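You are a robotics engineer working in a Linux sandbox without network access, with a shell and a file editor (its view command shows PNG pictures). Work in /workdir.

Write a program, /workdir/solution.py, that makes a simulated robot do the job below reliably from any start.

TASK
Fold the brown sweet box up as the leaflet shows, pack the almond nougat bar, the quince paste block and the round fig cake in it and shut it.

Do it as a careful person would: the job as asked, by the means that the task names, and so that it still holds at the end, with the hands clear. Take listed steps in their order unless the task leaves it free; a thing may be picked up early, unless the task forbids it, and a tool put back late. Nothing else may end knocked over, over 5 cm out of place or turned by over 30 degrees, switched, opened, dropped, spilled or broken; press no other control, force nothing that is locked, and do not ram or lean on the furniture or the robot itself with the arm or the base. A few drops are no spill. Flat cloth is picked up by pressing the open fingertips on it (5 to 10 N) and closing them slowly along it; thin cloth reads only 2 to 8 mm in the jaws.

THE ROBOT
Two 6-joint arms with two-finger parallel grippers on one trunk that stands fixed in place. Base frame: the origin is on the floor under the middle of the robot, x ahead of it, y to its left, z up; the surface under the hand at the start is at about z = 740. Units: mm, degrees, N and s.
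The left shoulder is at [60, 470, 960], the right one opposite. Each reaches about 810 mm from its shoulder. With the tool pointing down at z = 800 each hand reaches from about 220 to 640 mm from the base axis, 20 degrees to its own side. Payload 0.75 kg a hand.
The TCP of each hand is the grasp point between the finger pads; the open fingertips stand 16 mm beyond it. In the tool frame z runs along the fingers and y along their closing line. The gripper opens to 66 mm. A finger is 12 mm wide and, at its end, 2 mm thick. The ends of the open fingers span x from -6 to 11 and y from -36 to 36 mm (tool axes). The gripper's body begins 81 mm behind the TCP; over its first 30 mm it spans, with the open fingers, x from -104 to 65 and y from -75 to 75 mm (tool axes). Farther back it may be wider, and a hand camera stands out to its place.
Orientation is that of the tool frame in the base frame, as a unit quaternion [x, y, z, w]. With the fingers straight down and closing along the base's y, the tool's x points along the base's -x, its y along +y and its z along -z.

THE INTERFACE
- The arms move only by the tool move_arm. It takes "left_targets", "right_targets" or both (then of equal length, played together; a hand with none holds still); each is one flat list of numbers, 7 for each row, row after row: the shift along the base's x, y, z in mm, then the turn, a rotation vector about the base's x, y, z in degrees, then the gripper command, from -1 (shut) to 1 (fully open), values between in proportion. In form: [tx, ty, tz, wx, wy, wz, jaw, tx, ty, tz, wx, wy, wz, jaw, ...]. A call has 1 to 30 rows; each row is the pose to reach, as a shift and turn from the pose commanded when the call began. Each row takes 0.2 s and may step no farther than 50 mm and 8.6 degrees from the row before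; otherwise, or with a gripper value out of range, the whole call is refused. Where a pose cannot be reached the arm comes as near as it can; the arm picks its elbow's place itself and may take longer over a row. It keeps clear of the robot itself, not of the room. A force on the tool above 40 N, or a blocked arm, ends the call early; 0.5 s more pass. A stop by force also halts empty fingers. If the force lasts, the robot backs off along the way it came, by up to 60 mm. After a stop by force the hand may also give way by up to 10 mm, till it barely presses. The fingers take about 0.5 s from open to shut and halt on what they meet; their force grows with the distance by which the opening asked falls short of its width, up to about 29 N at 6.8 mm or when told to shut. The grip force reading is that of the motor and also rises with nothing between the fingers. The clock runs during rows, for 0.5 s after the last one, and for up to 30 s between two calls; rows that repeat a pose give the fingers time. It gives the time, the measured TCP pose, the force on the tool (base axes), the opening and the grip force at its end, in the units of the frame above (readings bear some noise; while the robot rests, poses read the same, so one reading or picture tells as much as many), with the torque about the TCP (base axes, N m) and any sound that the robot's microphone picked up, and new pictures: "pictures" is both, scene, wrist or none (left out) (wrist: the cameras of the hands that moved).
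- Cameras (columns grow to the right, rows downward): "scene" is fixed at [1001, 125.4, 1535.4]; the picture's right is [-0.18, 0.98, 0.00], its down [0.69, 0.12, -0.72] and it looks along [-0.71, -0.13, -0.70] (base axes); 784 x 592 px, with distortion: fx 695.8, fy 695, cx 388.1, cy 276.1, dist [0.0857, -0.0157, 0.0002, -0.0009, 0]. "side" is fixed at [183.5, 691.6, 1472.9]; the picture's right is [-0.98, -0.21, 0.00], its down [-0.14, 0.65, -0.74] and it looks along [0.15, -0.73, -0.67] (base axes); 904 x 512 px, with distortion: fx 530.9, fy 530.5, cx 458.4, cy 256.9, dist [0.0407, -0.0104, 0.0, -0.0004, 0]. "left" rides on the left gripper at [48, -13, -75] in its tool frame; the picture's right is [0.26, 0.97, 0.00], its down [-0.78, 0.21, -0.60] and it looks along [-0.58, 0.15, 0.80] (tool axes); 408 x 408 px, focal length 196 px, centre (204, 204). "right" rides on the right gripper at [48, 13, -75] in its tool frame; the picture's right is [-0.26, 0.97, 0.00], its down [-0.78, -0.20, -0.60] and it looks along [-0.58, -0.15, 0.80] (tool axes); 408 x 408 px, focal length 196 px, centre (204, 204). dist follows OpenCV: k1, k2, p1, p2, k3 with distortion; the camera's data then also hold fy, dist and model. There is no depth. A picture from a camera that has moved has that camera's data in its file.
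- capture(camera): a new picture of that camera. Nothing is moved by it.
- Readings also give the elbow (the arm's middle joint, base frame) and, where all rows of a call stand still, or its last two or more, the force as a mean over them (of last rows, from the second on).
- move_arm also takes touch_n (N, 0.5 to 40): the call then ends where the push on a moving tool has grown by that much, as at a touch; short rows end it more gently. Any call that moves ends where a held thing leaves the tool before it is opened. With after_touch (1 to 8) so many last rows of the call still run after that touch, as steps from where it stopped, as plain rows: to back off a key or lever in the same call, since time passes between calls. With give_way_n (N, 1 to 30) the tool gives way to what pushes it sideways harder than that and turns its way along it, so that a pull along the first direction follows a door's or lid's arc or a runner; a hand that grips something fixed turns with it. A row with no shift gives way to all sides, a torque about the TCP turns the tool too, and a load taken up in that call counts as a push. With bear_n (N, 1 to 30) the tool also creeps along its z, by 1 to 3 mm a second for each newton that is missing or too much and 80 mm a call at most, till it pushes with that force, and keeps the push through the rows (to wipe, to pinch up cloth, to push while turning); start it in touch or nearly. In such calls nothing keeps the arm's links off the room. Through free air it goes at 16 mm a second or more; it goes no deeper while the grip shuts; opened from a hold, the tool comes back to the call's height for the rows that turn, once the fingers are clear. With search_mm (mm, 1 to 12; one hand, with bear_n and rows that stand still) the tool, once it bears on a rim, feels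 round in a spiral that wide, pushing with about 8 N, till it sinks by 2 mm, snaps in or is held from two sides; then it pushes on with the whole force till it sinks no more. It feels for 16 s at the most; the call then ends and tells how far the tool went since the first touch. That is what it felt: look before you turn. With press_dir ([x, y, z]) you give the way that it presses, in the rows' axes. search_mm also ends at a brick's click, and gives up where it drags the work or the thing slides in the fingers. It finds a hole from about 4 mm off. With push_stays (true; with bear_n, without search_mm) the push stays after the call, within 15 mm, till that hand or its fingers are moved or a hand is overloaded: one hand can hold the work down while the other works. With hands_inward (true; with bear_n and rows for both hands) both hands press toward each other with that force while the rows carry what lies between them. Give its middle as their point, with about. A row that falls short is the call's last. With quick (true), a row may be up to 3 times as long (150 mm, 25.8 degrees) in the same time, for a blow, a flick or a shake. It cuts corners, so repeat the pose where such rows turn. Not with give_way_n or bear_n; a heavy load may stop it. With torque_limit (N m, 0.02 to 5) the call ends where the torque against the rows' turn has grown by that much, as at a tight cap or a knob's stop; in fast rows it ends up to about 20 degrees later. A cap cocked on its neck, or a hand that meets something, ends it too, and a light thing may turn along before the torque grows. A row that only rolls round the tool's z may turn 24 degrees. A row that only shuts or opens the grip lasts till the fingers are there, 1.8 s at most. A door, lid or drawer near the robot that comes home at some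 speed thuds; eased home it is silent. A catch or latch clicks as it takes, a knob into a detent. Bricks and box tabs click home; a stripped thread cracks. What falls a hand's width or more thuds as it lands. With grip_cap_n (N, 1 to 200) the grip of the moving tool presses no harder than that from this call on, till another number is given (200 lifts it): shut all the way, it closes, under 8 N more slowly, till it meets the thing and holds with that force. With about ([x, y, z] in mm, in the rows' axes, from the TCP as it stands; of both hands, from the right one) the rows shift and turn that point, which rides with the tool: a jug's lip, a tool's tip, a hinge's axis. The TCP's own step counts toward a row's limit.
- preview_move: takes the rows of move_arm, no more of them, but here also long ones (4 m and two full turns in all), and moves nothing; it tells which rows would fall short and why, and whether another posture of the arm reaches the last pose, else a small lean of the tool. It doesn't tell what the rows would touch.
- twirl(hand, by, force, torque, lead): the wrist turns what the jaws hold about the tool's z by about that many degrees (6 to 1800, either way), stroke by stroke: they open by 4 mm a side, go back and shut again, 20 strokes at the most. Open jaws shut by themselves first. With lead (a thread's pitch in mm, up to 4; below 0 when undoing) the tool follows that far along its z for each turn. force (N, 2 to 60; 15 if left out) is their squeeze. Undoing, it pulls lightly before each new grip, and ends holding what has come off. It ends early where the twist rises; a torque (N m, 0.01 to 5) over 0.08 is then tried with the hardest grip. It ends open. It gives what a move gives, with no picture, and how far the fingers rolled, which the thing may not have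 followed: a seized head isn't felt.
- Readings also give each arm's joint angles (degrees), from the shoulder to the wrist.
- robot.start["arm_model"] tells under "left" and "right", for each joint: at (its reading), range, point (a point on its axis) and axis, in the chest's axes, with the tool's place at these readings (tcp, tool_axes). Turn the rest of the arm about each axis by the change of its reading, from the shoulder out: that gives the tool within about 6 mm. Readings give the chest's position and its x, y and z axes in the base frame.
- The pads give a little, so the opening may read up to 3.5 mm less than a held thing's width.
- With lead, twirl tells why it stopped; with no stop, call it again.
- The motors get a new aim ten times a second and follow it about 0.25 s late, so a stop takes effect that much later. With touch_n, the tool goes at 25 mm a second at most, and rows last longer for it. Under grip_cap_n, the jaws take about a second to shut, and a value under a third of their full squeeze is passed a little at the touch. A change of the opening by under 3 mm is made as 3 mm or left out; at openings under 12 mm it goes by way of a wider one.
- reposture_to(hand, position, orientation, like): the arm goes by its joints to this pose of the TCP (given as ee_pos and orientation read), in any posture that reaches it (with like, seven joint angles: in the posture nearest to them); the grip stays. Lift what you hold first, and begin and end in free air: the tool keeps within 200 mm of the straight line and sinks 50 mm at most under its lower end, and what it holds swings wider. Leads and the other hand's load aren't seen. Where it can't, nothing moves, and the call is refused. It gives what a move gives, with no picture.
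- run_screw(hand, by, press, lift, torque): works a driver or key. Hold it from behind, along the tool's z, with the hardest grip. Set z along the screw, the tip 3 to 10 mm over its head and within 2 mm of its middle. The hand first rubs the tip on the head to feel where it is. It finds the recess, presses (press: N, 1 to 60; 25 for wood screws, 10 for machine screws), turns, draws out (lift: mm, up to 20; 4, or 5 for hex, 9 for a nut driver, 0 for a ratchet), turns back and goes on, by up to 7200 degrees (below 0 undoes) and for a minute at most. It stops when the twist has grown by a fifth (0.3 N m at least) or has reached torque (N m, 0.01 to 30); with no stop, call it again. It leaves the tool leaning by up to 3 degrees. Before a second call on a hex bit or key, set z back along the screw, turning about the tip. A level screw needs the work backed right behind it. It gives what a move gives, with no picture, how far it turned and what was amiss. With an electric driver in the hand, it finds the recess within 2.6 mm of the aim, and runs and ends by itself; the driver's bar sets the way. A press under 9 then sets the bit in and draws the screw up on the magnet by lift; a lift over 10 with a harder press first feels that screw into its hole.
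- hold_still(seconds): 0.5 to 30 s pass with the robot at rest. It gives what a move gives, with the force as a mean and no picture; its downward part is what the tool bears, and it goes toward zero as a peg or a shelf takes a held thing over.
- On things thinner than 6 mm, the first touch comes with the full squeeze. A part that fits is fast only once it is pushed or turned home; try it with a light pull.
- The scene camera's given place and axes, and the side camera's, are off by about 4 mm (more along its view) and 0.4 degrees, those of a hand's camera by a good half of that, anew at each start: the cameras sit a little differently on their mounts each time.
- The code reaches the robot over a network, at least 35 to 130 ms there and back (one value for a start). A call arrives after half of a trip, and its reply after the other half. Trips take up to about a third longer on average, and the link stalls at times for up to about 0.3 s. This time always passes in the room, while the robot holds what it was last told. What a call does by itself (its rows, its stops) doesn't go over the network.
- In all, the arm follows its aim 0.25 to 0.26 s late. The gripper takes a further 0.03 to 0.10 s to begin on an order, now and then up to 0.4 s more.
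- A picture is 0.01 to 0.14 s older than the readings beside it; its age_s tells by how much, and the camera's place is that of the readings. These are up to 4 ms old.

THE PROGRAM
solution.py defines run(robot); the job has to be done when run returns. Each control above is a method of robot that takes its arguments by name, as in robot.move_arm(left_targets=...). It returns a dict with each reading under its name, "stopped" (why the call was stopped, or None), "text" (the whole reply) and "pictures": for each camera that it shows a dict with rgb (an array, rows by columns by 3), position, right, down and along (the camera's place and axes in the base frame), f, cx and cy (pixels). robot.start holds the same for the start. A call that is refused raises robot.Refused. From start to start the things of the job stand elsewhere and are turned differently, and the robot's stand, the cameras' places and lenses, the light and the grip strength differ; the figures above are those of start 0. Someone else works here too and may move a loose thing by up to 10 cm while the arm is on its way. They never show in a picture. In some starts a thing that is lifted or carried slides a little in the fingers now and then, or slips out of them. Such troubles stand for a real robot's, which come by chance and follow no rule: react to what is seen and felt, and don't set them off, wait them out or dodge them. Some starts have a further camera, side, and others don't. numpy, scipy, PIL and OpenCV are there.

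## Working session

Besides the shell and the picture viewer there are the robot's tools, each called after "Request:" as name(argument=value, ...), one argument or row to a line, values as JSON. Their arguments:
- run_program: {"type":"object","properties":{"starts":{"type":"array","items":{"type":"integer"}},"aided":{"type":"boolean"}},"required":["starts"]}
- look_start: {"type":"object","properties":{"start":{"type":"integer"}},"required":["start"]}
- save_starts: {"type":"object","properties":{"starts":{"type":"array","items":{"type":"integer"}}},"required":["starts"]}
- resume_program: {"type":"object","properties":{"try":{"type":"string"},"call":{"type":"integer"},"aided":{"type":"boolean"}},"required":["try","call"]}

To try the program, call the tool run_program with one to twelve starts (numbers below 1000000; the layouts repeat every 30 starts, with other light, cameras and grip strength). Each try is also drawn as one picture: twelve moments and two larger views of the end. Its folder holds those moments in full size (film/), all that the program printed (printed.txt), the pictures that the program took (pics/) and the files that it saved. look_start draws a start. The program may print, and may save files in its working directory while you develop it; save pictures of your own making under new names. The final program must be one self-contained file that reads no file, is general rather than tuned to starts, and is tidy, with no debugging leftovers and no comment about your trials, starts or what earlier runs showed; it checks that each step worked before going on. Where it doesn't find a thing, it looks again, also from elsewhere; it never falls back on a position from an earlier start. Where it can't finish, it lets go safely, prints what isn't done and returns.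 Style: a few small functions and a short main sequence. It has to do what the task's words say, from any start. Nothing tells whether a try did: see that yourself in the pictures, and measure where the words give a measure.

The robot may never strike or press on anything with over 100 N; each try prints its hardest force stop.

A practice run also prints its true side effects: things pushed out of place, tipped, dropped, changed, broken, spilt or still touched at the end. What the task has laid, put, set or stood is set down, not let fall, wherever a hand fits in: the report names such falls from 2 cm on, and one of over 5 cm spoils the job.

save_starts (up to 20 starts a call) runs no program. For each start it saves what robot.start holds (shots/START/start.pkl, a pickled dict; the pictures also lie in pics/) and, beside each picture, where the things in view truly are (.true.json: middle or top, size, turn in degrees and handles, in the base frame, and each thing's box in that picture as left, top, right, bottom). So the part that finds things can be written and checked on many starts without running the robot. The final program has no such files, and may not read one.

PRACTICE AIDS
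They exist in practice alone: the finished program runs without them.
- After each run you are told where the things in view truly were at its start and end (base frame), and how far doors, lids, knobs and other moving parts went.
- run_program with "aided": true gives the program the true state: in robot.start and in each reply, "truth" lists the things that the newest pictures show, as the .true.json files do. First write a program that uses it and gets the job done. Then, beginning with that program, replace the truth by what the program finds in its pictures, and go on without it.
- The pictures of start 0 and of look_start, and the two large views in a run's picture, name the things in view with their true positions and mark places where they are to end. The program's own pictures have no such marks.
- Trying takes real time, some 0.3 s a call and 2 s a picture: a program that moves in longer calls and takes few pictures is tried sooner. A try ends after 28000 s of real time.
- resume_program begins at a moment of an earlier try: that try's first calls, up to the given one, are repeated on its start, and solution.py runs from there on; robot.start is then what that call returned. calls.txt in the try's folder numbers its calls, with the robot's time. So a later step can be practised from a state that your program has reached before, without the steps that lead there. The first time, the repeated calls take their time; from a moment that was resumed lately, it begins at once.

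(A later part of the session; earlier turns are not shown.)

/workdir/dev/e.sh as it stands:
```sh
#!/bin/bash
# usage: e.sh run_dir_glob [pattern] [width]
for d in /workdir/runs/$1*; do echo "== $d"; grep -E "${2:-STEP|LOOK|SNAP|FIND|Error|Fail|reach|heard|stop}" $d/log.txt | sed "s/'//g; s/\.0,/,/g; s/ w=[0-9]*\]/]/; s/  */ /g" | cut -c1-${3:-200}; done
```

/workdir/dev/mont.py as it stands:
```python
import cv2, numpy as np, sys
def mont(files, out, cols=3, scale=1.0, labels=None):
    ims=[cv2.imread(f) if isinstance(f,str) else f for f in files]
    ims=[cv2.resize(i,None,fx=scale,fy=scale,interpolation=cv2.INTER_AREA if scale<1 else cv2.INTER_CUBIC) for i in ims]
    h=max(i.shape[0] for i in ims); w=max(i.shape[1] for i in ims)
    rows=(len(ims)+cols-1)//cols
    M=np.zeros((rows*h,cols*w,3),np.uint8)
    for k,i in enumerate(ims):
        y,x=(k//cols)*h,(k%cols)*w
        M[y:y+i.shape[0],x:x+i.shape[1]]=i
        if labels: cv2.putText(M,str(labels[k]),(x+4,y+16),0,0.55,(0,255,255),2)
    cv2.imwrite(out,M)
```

```bash
cd /workdir && sed -n 1,200p dev/lib.py | cut -c1-260
```

```text
import glob,os
for _f in sorted(glob.glob('/workdir/src/[a-y]_*.py')): exec(compile(open(_f).read(),_f,'exec'))
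import pickle,json,time,builtins
from mont import mont
np.set_printoptions(suppress=True,precision=1,linewidth=170)
def draw(view,camera,frames,sc=1,col=(0,0,255),marks=True,lines=True):
    c=view.picture
    im=cv2.resize(c['rgb'][:,:,::-1],None,fx=sc,fy=sc,interpolation=cv2.INTER_CUBIC)
    if lines:
      for n,(_,_,_,poly) in PANELS.items():
        P=np.c_[poly,np.zeros(len(poly))]
        for a,b in zip(P,np.roll(P,-1,0)):
            W=apply(frames[n],np.linspace(a,b,12)); W=W[(W-camera[:3,3])@camera[:3,2]>10]
            if len(W)>1:
                uv=np.clip((project(c,camera,W)+.5)*sc-.5,-5000,5000)
                cv2.polylines(im,[(uv*16).astype(np.int32)],False,col,1,cv2.LINE_AA,4)
    if marks and hasattr(view,'tally'):
        m,ok,uv,wh=view.tally[:4]
        for o,u in zip(ok,uv): cv2.circle(im,tuple(((u+.5)*sc).astype(int).tolist()),1,(255,0,0) if o else (0,255,255),-1)
    return im
def truthd(things):
    mp={'brown sweet box':'base','back wall':'back','front wall':'front','wall top':'top','inner wall':'inner','lid':'lid','lid flap':'flap','left side':'sideL','right side':'sideR','left lid wing':'wingL','right lid wing':'wingR','left back ear':'earBL','righ
    return {mp.get(t['name'].replace('brown sweet box ',''),t['name']):t for t in things}
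def start_truth(i):
    T={}
    for c in ['scene','side','left','right']: T.update(truthd(json.load(open(f'/workdir/shots/{i if i<130 else i%30}/pics/000_{c}.true.json'))['things']))
    return T
def true_box(i):
    T=start_truth(i); loc={'back':(0,123),'lid':(0,241),'flap':(0,354.6),'inner':(0,-182.6),'base':(0,0),'front':(0,-123),'top':(0,-153),'sideL':(-118,0),'sideR':(118,0),'wingL':(-107.8,244.7),'wingR':(107.8,244.7),'earBL':(-118,122.5),'earBR':(118,122.5),'ear
    a=np.array([complex(*v) for k,v in loc.items() if k in T]); b=np.array([complex(*T[k]['centre'][:2]) for k in loc if k in T])
    r=((b-b.mean())*np.conj(a-a.mean())).sum(); r/=abs(r); o=b.mean()-r*a.mean()
    return np.array([o.real,o.imag,741.5,0,0,np.degrees(np.angle(r))])
class Counted:
    def __init__(s,robot,g): s._r,s._g=robot,g; s.start=robot.start; s.Refused=getattr(robot,'Refused',KeyboardInterrupt)
    def __getattr__(s,k):
        f=getattr(s._r,k)
        def call(*a,**kw):
            g=s._g
            try: r=f(*a,**kw)
            except s.Refused as e: g.log('Refused Fail',k,e); raise
            g.n+=1; g.time=r.get('time_s',g.time); g.reply=r
            return r
        return call
class Dev(Rig):
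    def __init__(s,robot,resume=None):
        if resume: s.__dict__.update(pickle.load(open(resume,'rb')))
        else: super().__init__(robot); s.n=0
        s.robot=Counted(robot,s)
        s.f=open('log.txt','w',buffering=1); s.t0=time.time(); s.calls=[]; s.shots=[]; s.seen={}; s.last={}; s.time=0
        s.L,s.R=s.arms['left'],s.arms['right']
    def log(s,*a): builtins.print(f'[{s.n} t={s.time} w={time.time()-s.t0:.0f}]',*a,file=s.f)
    def send(s,rows,**o):
        n=s.n
        try: return super().send(rows,**o)
        finally:
          r=s.reply if s.n>n else None
          for i,a in enumerate(rows if r else []):
            s.calls.append((a.hand,[x[0] for x in rows[a]],a.q,a.planned,a.read,np.r_[a.force,r[a.hand+'_ft_torque']],s.n))
            s.log(' ',a.hand[0],len(rows[a]),'tip',apply(inv(s.world.box)@a.true,TIP),'miss',step_between(inv(s.world.box)@a.aim.T@pose(p=TIP),inv(s.world.box)@a.true@pose(p=TIP))[:3],'w',a.width,r[a.hand+'_finger_force'],'F',a.force,'q5',round(min(x[0][4] for
    def view(s,name):
        r=s.robot.capture(camera=name)
        v=View(name,r['pictures'][name],s.arms[name].q if name in HANDS else None); v.truth=truthd(r.get('truth') or []); v.n=s.n
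        v.state=(s.world.x.copy(),s.world.cov.copy(),{h:(a.true,a.width) for h,a in s.arms.items()})
        s.seen.update(v.truth); s.last[name]=v
        pickle.dump((v.name,v.picture,v.q,v.truth,v.state),open(f'v{s.n:04d}_{name}.pkl','wb'))
        return v
    def snap(s,label,*names):
        T={}
        for n in names:
            v=s.view(n); T.update(v.truth); s.shots.append((f'{s.n} {label}',v))
        b=T.get('base',{})
        s.log('SNAP',label,b.get('centre'),b.get('yaw'),b.get('tilt'),{k:t['now'] for k,t in T.items() if abs(t.get('now',0))>0.5})
        return T
    def mark(s,name):
        pickle.dump({k:v for k,v in s.__dict__.items() if k not in('robot','f','calls','shots','seen','last','reply')},open(name+'.pkl','wb')); s.log('MARK',name,'call',s.n)
    def sheet(s,cols=4):
        ims=[]
        for l,v in s.shots:
            im=v.picture['rgb'][:,:,::-1]
            if v.q is None:
                c=project(v.picture,v.read,apply(s.world.box,[0,40,20])); d=np.linalg.norm(v.read[:3,3]-s.world.box[:3,3]); k=408/(560*v.picture['f']/d)
                im=cv2.warpAffine(im,np.array([[k,0,204-k*c[0]],[0,k,204-k*c[1]]]),(408,408),flags=cv2.INTER_CUBIC)
            ims.append(im.copy())
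        if ims: mont(ims,'sheet.png',cols if len(ims)<13 else 6,1 if len(ims)<13 else .7,[l for l,v in s.shots])
        pickle.dump(s.calls,open('calls.pkl','wb'))
def guard(robot,f,resume=None):
    import traceback
    g=G[0]=Dev(robot,resume)
    try: f(g)
    except Exception: g.log(traceback.format_exc()); print(traceback.format_exc()[-200:])
    g.sheet()
def calibrate0(g,st):
    w=g.world; w.reset(w.part['box'],true_box(st),[3,3,.3,.05,.05,1])
    w.observe([View(n,g.robot.start['pictures'][n]) for n in g.fixed])
    P=[([340,150,900],25,10,20),([380,110,840],15,-15,100),([300,130,830],35,15,60),([340,90,850],30,-10,0)]
    for a,sg in((g.L,1),(g.R,-1)): g.reposture(a,pose(DOWN,[330,sg*330,980]))
    for a,sg in((g.L,1),(g.R,-1)):
        for p,t,u,v in P:
            g.go(a,pose(rot(X,-sg*t)@rot(Y,u)@rot(Z,-sg*v)@DOWN,np.array(p)*[1,sg,1]),speed=35,rest=1); w.observe([g.view(a.hand)])
        g.go(a,pose(DOWN,[330,sg*280,900]),speed=35)
    g.log('box',w['box'],'err',w['box']-true_box(st),[(h,w[h+' joints'],w[h]) for h in HANDS])
def _boxpts(x,y,z,n=3):
    return np.array(np.meshgrid(np.linspace(*x,n),np.linspace(*y,n),np.linspace(*z,n))).reshape(3,-1).T
def gripper_pts(gap,hand='right',n=10):
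    F=[]
    for s in(1,-1):
        for z in np.r_[np.linspace(17,-42,2*n),-50,-60,-75]:
            k=min(17-z,59)/59; x0,x1=-4-28*k,8+19*k
            if z<-55: x0,x1=-27,18
            for x in np.linspace(x0,x1,5):
                for y in(gap/2+2*k,gap/2+2+27*k): F.append((x,s*y,z))
    s=1 if hand=='right' else -1
    body=np.r_[_boxpts((-36,22),(-76,76),(-103,-76),6),_boxpts((-110,-55),(-22,22),(-135,-90),4),_boxpts((40,60),(s*3,s*23),(-92,-70)),_boxpts((-35,30),(-35,35),(-230,-103),5)]
    return np.array(F),body
def clearances(g,Ts):
    from scipy.spatial import cKDTree
    P={h:[apply(T,p) for p in gripper_pts(gap,h)] for h,(T,gap) in Ts.items()}; out={}
    for h,(F,Bd) in P.items():
        A=np.r_[F,Bd]; out[h[0]+'plat']=np.hypot(np.maximum(A[:,0]-185,0),np.maximum(np.maximum(A[:,2]-833,785-A[:,2]),0)).min(); out[h[0]+'table']=Bd[:,2].min()-740
    out['hands']=cKDTree(np.vstack(P['left'])).query(np.vstack(P['right']))[0].min()
    return out
class Dry(Dev):
    """no robot: checks reach and clearances"""
    def send(s,rows,**o):
        worst={}; tt={}
        for k in range(len(list(rows.values())[0])):
            for a,r in rows.items():
                q=r[k][0]; j=step_between(a.chain.fk(a.order),a.chain.fk(q)); assert np.linalg.norm(j[:3])<50 and np.linalg.norm(j[3:])<8.6,j; a.q=a.order=q; a.read=a.chain.fk(q); s.cap=o.get('grip_cap_n',s.cap); a.width=max(r[k][1],46*(s.cap<6))
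                worst[a.hand[0]+'lim']=min(worst.get(a.hand[0]+'lim',99),a.chain.margin(q)); worst[a.hand[0]+'q5']=min(worst.get(a.hand[0]+'q5',99),abs(q[4]),abs(q[4]+s.world[a.hand+' joints'][4]))
            for h,a in s.arms.items():
                for key,d in touches(s.world.frames,a.true,a.width,h).items(): tt[h[0]+key]=min(tt.get(h[0]+key,99),round(d))
            for n,v in clearances(s,{h:(a.true,a.width) for h,a in s.arms.items()}).items(): worst[n]=min(worst.get(n,999),v)
        s.n+=1; bad={n:round(float(v)) for n,v in worst.items() if v<{'lim':5,'q5':12,'plat':24,'table':10,'ands':20}[n[1:]]}
        bad.update({k:v for k,v in tt.items() if k[1]=='B' or s.verbose})
        a=list(rows)[0]
        if bad or s.verbose>1: print('dry',s.n,s.label,a.hand[0],apply(inv(s.world.box)@a.true,TIP).round(),'q',a.q.round(),bad)
        return 'heard: click, click'
    label=''; verbose=False; cap=200
    def wait(s,t): s.n+=1
    def move(s,paths,**o): return super().move({a:[Aim(x.T,x.gap) for x in p] for a,p in paths.items()},**o)
    def withdraw(s):
        for a in s.arms.values(): a.q=a.posture(a.home); a.read=a.home; a.restart(a.q)
    def view(s,name): s.n+=1; return type('V',(),{'name':name})
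    def snap(s,label,*names): s.n+=len(names); return {}
    def mark(s,name): pass
    def log(s,*a): pass
def dry(f,st=None,resume=None):
    class Rb: start=pickle.load(open(f'/workdir/shots/{st or 0}/start.pkl','rb'))
    cwd=os.getcwd(); os.chdir('/tmp'); g=Dry(Rb,resume); os.chdir(cwd); World.observe=World.gauge=lambda *a,**k:None
    for a in g.arms.values(): a.aim.force=a.aim.force*0; a.order=a.order_for(a.aim); a.read=a.chain.fk(a.order)
    try: f(g); print('dry ok',g.n)
    except Failed as e: print('FAILED',g.label,e,[a.planned.round() for a in g.arms.values()])

def _grid(poly):
    P=np.array(poly); G=np.array(np.meshgrid(np.linspace(P[:,0].min()+.1,P[:,0].max()-.1,int(np.ptp(P[:,0])/5)+2),np.linspace(P[:,1].min()+.1,P[:,1].max()-.1,int(np.ptp(P[:,1])/5)+2))).reshape(2,-1).T
    G=G[in_polygon(poly,G)]; return np.c_[G,0*G[:,0]]
GRID={n:_grid(p[3]) for n,p in PANELS.items()}
def gripper_dist(P,gap,hand):
    x,y,z=P.T; k=np.clip(17-z,0,59)/59; ya=np.abs(y)-gap/2
    out=lambda *d:np.where(np.max(d,0)>0,np.linalg.norm(np.maximum(d,0),axis=0),np.max(d,0))
    fin=out(np.maximum(-4-28*k-x,x-8-19*k)*.92,np.maximum(-ya,(ya-2-27*k)*.9),np.maximum(z-17,-76-z))
    bx=lambda a,b,c:out(np.maximum(a[0]-x,x-a[1]),np.maximum(b[0]-y,y-b[1]),np.maximum(c[0]-z,z-c[1]))
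    s=13 if hand=='right' else -13
    return fin,np.min([bx((-36,22),(-76,76),(-103,-76)),bx((-110,-55),(-22,22),(-135,-88)),bx((40,60),(s-10,s+10),(-92,-70)),bx((-35,30),(-35,35),(-230,-103))],0)
def touches(frames,T,gap,hand):
    o={}
    for n in NAMES:
        f,b=gripper_dist(apply(inv(T)@frames[n],GRID[n]),gap,hand)
        if f.min()<3: o['f:'+n]=f.min()-1.5
        if b.min()<7: o['B:'+n]=b.min()-1.5
    return o
LOC={'back':(0,123),'lid':(0,241),'flap':(0,354.6),'inner':(0,-182.6),'base':(0,0),'front':(0,-123),'top':(0,-153),'sideL':(-118,0),'sideR':(118,0),'wingL':(-107.8,244.7),'wingR':(107.8,244.7),'earBL':(-118,122.5),'earBR':(118,122.5),'earFL':(-118,-122.5),'ear
def box_from_truth(T):
    ang={k:t['now'] for k,t in T.items() if 'now' in t and k in FOLDS}; F=panel_frames(np.eye(4),ang)
    def known(k): return k=='base' or (k in ang and known(PANELS[k][0]))
    K=[k for k in LOC if k in T and known(k)]
    if len(K)<2: return None
    a=np.array([complex(*apply(F[k],[*LOC[k],0])[:2]) for k in K]); b=np.array([complex(*T[k]['centre'][:2]) for k in K])
    r=((b-b.mean())*np.conj(a-a.mean())).sum(); r/=abs(r); o=b.mean()-r*a.mean()
    return np.array([o.real,o.imag,np.degrees(np.angle(r))])
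_look=Rig.look
def _devlook(s,*a,**kw):
    g=s; g.seen={}; r=_look(s,*a,**kw); T=g.seen
    if isinstance(g,Dry): return r
    b=box_from_truth(T) if T else None; e=s.world['box'][[0,1,5]]
    g.log('LOOK box',e,'err',None if b is None else (e-b+180)%360-180,' '.join(f"{k}={v:.0f}/{T[k]['now'] if k in T else '?'}" for k,v in s.world.angles.items() if (k in kw.get('folds',()) and abs(v)>1) or abs(T.get(k,{}).get('now',v)-v)>5))
    return r
Rig.look=_devlook
G=[None]
_search=Sweet.search
def _devsearch(s,world,views,near,reach):
    r=_search(s,world,views,near,reach); g=G[0]; t=None
    for v in views: t=getattr(v,'truth',{}).get(s.name,t)
    if g: g.log('FIND',s.name.split()[1],[v.name for v in views] if len(views)<4 else len(views),r[0][:2],r[1],round(float(r[2]),2),'err',None if t is None else np.r_[r[0][:2]-t['centre'][:2],0 if s.round else (r[1]-t['yaw']+90)%180-90,t['centre'][2],t['tilt']
    return r
Sweet.search=_devsearch
def pipeline(g,last=99,tries=2):
    if not hasattr(g,'packer'): g.packer=Packer(g); g.step=0
    g.packer.rig=g; first=g.step
    def told(*a,**k):
```

```bash
cd /workdir && sed -n 196,240p dev/lib.py | cut -c1-300; cat dev/t_dry.py; ls dev; ls runs | tail -15; df -h /workdir | tail -1; nproc
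```

```text
Sweet.search=_devsearch
def pipeline(g,last=99,tries=2):
    if not hasattr(g,'packer'): g.packer=Packer(g); g.step=0
    g.packer.rig=g; first=g.step
    def told(*a,**k):
        if isinstance(g,Dry):
            builtins.print(*a,**k)
            if str(a[0]).startswith('While'): raise Failed('dry')
        else:
            g.log('Failed',*a)
            if str(a[0]).startswith('While'): g.snap('failed',*g.fixed)
    globals()['print']=told
    try:
      for k,(what,f,*a) in enumerate(steps(g,g.packer)):
        if k<first: continue
        if k>last: break
        g.label=what; g.log('STEP',k,what)
        if not attempt(g,what,f,*a): builtins.print('NOT DONE',what); break
        g.step=k+1; g.packer.rig=None; g.mark(f's{k}'); g.packer.rig=g
    finally: del globals()['print']
def dry_all(i,off=(0,0),last=99):
    T={**start_truth(i+30),**start_truth(i)}; T={k:(np.array(t['centre']),t['yaw']) for k,t in T.items() if 'centre' in t and 'yaw' in t}
    def loc(w,v,reach,turn):
        if turn>90: w.x[w.part['box']]=true_box(i)
        return 1
    World.locate_box=loc
    Sweet.search=lambda s,w,v,near,reach:(*T[s.name],1)
    def grasp(p,s,ends,_g=Packer.__dict__.get('_g') or Packer.grasp):
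        Packer._g=_g; t=time.time(); r=_g(p,s,ends); p.last=r; p.t=time.time()-t; return r
    Packer.grasp=grasp
    def take(p,s,ends,_t=Packer.__dict__.get('_t') or Packer.take):
        Packer._t=_t; r=_t(p,s,ends); arm,a,b=p.last; N=b@inv(a)@s.pose; T[s.name]=N[:3,3],rotvec(N[:3,:3])[2]
        lean=np.degrees(np.arccos(-a[2,2]))
        if lean>1 or 'aside' in p.rig.label: print(f'  {s.name.split()[1]} {s.middle[:2].round()}->{N[:2,3].round()}'+(f' lean {lean:.0f} t{p.t:.1f}' if lean>1 else ''),end=';')
        return r
    Packer.take=take
    def table(t,w,views,sw,_i=Tabletop.__dict__.get('_i') or Tabletop.__init__):
        Tabletop._i=_i; _i(t,w,[View(n,pickle.load(open(f'/workdir/shots/{k}/start.pkl','rb'))['pictures'][n]) for k in range(i,70,30) for n in('scene','side')],sw); print('edge',t.edge(-115),t.edge(20),end=';')
    Tabletop.__init__=table
    def place(j,x,y,*a,_p=Job.__dict__.get("_p") or Job.place,**k): Job._p=_p; _p(j,x+off[0],y+off[1],*a,**k)
    Job.place=place
    print('\n==',i,end=' '); dry(lambda g:pipeline(g,last,tries=1),i)
def search_hold(j,holder,step,xs,ys,tilts=(10,20,28,35,42),top=6):
    from scipy.spatial import cKDTree
    g=j.rig; wk=j.other(holder); rec=[]; send=g.send
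import sys; sys.path.insert(0,'/workdir/dev')
from lib import *
import warnings; warnings.simplefilter("ignore")
off=eval(sys.argv[1])
for i in sys.argv[2:]: dry_all(int(i),off[:2],*off[2:])
__pycache__
an1.pkl
an1.py
an10.py
an2.py
an3.py
an4.py
an5.py
an6.py
an7.py
an8.py
an9.py
build.py
cls.py
col.py
e.sh
ed.py
ev.sh
fit0.py
gather.py
gs.py
kin.py
last.sh
lib.py
model.py
mont.py
s.sh
scan.py
show.py
smoke.py
t_dry.py
t_find.py
t_reach.py
t_scan.py
t_sw.py
top.py
tr.py
util.py
046_start4
046_start8
046_start9
047_start1
047_start10
047_start11
047_start12
047_start13
047_start14
047_start19
047_start25
047_start5
047_start6
047_start7
047_start8
/dev/vda        252G   11G   71G  13% /
2
```

```bash
cd /workdir && bash dev/e.sh 047_ "heard|click" 170 | head -70; grep -n "STEP 10" -A32 runs/047_start5/log.txt | cut -c1-210
```

```text
== /workdir/runs/047_start1
[277 t=529.9] r 10 tip [ 1. -94.3 5.2] miss [ 1. -1.3 -0.8] w 9.2 6.4 F [0.8 0.8 7.7] q5 54 [heard: click, click]
== /workdir/runs/047_start10
[228 t=436.0] r 10 tip [ 0.4 -94.2 7.6] miss [ 0.4 -1.2 1.6] w 9.2 6.7 F [ 0.7 0.1 10.5] q5 58 [heard: click, click]
== /workdir/runs/047_start11
[248 t=500.4] r 10 tip [ 2.5 -94.5 5.7] miss [ 2.5 -1.5 -0.3] w 9.2 6.5 F [0.9 0.1 9.1] q5 57 [heard: click, click]
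== /workdir/runs/047_start12
[234 t=457.9] r 10 tip [ 0.8 -94. 7.3] miss [ 0.8 -1. 1.3] w 9.3 6.4 F [-0.3 0.3 10.8] q5 62 [heard: click, click]
== /workdir/runs/047_start13
[214 t=409.5] r 10 tip [ 0.9 -93.1 10.6] miss [ 0.9 -0.1 4.6] w 8.9 8.8 F [ 0.1 -0.5 13.1] q5 56 [heard: click, click]
== /workdir/runs/047_start14
== /workdir/runs/047_start19
[229 t=437.4] Failed While rolling in the inner wall: the tabs did not click.
[263 t=502.3] Failed While rolling in the inner wall: the tabs did not click.
== /workdir/runs/047_start25
[274 t=539.1] r 10 tip [ 0.8 -94.1 6.8] miss [ 0.8 -1.1 0.8] w 9.2 6.8 F [-0.5 -0.5 10.6] q5 58 [heard: click, click]
== /workdir/runs/047_start5
[264 t=496.4] Failed While rolling in the inner wall: the tabs did not click.
[293 t=553.0] r 15 tip [ 2.3 -92.9 18.2] miss [2.3 0.1 1.2] w 8.6 16.5 F [ 4.5 4.9 -1.2] q5 58 [heard: click, click]
[331 t=622.8] Failed While rolling in the inner wall: the tabs did not click.
[365 t=686.5] Failed While rolling in the inner wall: the tabs did not click.
== /workdir/runs/047_start6
[226 t=444.3] r 10 tip [ 1.2 -93.7 5.3] miss [ 1.2 -0.7 -0.7] w 9.4 6.4 F [1.1 1.7 9.3] q5 55 [heard: click, click]
== /workdir/runs/047_start7
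[214 t=423.4] r 10 tip [ 2.4 -94.4 7.4] miss [ 2.4 -1.4 1.4] w 9.0 7.9 F [-0.9 -0.5 11.9] q5 58 [heard: click, click]
== /workdir/runs/047_start8
[235 t=492.5] r 10 tip [ 1.8 -93.9 7. ] miss [ 1.8 -0.9 1. ] w 9.4 6.4 F [ 0.2 0.4 10.9] q5 55 [heard: click, click]
236:[248 t=453.3 w=597] STEP 10 rolling in the inner wall
237-[249 t=458.6 w=603]   r 19 tip [ 86.6 -47.8  51. ] miss [ 0.7 -0.   1.1] w 64.1 0.0 F [1.6 0.8 1.2] q5 69  
238-[250 t=461.1 w=606]   r 10 tip [ 77.7 -48.1  49.9] miss [ 0.9 -0.4 -0.2] w 64.1 0.0 F [-5.5 -4.4  0.7] q5 66  
239-[250 t=461.1 w=606]   l 10 tip [  4.5 134.6   2.5] miss [-0.4  0.  -1.1] w 49.3 0.1 F [ 3.3 -5.  21.8] q5 30
240-[251 t=464.4 w=609]   r 13 tip [-86.7 -48.3  50.5] miss [-0.8 -0.5  0.6] w 64.1 0.0 F [0.4 0.8 1.4] q5 23  
241-[252 t=466.9 w=613]   r 10 tip [-78.6 -47.2  50. ] miss [-1.8  0.6 -0.1] w 64.1 0.0 F [ 2.   1.9 -1.8] q5 21  
242-[252 t=466.9 w=613]   l 10 tip [  4.5 134.7   2.6] miss [-0.4  0.2 -1. ] w 49.3 0.1 F [ 1.6 -0.9 22.6] q5 30
243-[253 t=472.8 w=620]   r 26 tip [   0.4 -228.4   47. ] miss [ 0.4 -1.3  0.5] w 55.1 0.0 F [1.2 0.5 1.4] q5 25  
244-[256 t=472.8 w=622] LOOK box [398.9   6.1   3.2] err [-4.4  0.1 -0. ] earFR=75/82.9 earFL=72/85.5
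245-[257 t=479.9 w=631]   r 29 tip [  2.3 -88.5  68.6] miss [ 2.3 -5.4 -1.9] w 54.4 0.1 F [-4.8 -8.   3.6] q5 38  
246-[257 t=479.9 w=631]   l 29 tip [  4.7 134.7   2.5] miss [-0.4  0.2 -1.1] w 49.3 0.0 F [ 1.7 -0.2 20.6] q5 30
247-[258 t=485.6 w=639]   r 25 tip [ -3.1 -89.2  16.5] miss [-3.1  1.7 -1.2] w 38.9 2.1 F [-0.9  3.  -3.4] q5 37  
248-[258 t=485.6 w=639]   l 25 tip [  4.8 134.7   2.4] miss [-0.4  0.2 -1.2] w 49.3 0.0 F [ 2.5 -5.9 26.1] q5 30
249-[259 t=489.2 w=646]   r 15 tip [ -2.  -92.8  13.3] miss [-2.   0.2 -3.7] w 8.3 21.7 F [ 3.1  5.  -3.8] q5 58  
250-[259 t=489.2 w=646]   l 15 tip [  4.5 134.9   2.2] miss [-0.6  0.4 -1.3] w 49.3 0.1 F [ 1.2 -2.  25.9] q5 30
251-[260 t=490.8 w=648]   r 5 tip [ -2.  -92.8  13.3] miss [-2.   0.2 -3.7] w 9.0 7.4 F [ 1.9  4.5 -3.2] q5 58  
252-[260 t=490.8 w=648]   l 5 tip [  4.5 134.9   2.2] miss [-0.6  0.4 -1.3] w 49.3 0.0 F [ 2.  -1.  25.9] q5 30
253-[261 t=493.3 w=652]   r 10 tip [ -2.3 -93.2   4.9] miss [-2.3 -0.2 -1.1] w 9.0 7.5 F [-1.6 -0.7  8.6] q5 57  
254-[261 t=493.3 w=652]   l 10 tip [  4.5 134.9   2.2] miss [-0.6  0.4 -1.3] w 49.3 0.0 F [ 2.7 -4.3 22.8] q5 30
255-[262 t=493.3 w=653] SNAP down [404.0, 6.0, 741.0] 3.0 0 {'front': 89.7, 'inner': 101.8, 'top': 78.5, 'earFL': 89.6, 'earFR': 89.6, 'earBR': 84.1, 'earBL': 88.0, 'sideL': 90.0, 'sideR': 89.7}
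256-[263 t=495.0 w=655]   r 5 tip [  1.2 -95.3   9. ] miss [ 1.2 -2.3  0. ] w 39.6 0.0 F [ 1.   1.1 -1.8] q5 57  
257-[263 t=495.0 w=655]   l 5 tip [  4.5 135.    2.3] miss [-0.6  0.5 -1.3] w 49.3 0.1 F [ 1.2 -0.5 22.7] q5 30
258-[264 t=496.4 w=656]   r 4 tip [  2.8 -93.9  89.4] miss [ 2.8 -0.9 -0.6] w 39.6 0.1 F [-0.1  0.4 -2.1] q5 60  
259-[264 t=496.4 w=656]   l 4 tip [  4.5 135.    2.3] miss [-0.6  0.5 -1.3] w 49.3 0.1 F [ 1.1 -1.1 22.5] q5 30
260-[264 t=496.4 w=656] Failed While rolling in the inner wall: the tabs did not click.
261-[266 t=496.4 w=658] SNAP failed [404.0, 6.0, 741.0] 3.0 0 {'top': 78.8, 'earBR': 84.1, 'inner': 100.2, 'front': 89.6, 'earBL': 88.0, 'earFR': 89.6, 'earFL': 89.6, 'sideR': 89.7, 'sideL': 89.9}
262-[267 t=497.8 w=659]   r 3 tip [  3.4 -92.8  90.4] miss [0.6 1.  1. ] w 54.7 0.1 F [-0.2  0.  -1.5] q5 68  
263-[268 t=499.3 w=661]   r 5 tip [  3.  -93.1 149. ] miss [0.2 0.8 0.5] w 65.9 0.0 F [ 0.   0.1 -2.5] q5 70  
264-[269 t=500.5 w=662]   l 3 tip [  2.8 133.7   4. ] miss [-1.8 -1.3  1.7] w 64.4 0.1 F [-0.9  0.1 -0.5] q5 30  
265-[270 t=502.7 w=664]   l 8 tip [  4.6 134.5 148.6] miss [ 0.1 -0.6  0.2] w 64.4 0.1 F [-0.1  0.7 -2. ] q5 33  
266-[274 t=506.7 w=669] LOOK box [401.5   5.8   3.4] err [-4.1 -0.3 -0. ] front=102/89.6 top=2/78.8 inner=0/100.2 flap=-2/0.0 sideR=90/? earFR=80/? earBR=82/84.1 sideL=90/89.9 earFL=82/? earBL=88/88.0
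267-[275 t=513.0 w=673]   l 21 tip [  4.8 134.9  71.9] miss [-0.2 -0.  -0.2] w 49.3 0.1 F [1.1 0.3 1.1] q5 38  
268-[278 t=513.0 w=675] LOOK box [401.4   5.8   3.3] err [-4.2 -0.5 -0.1] top=6/78.8 inner=3/100.2
```

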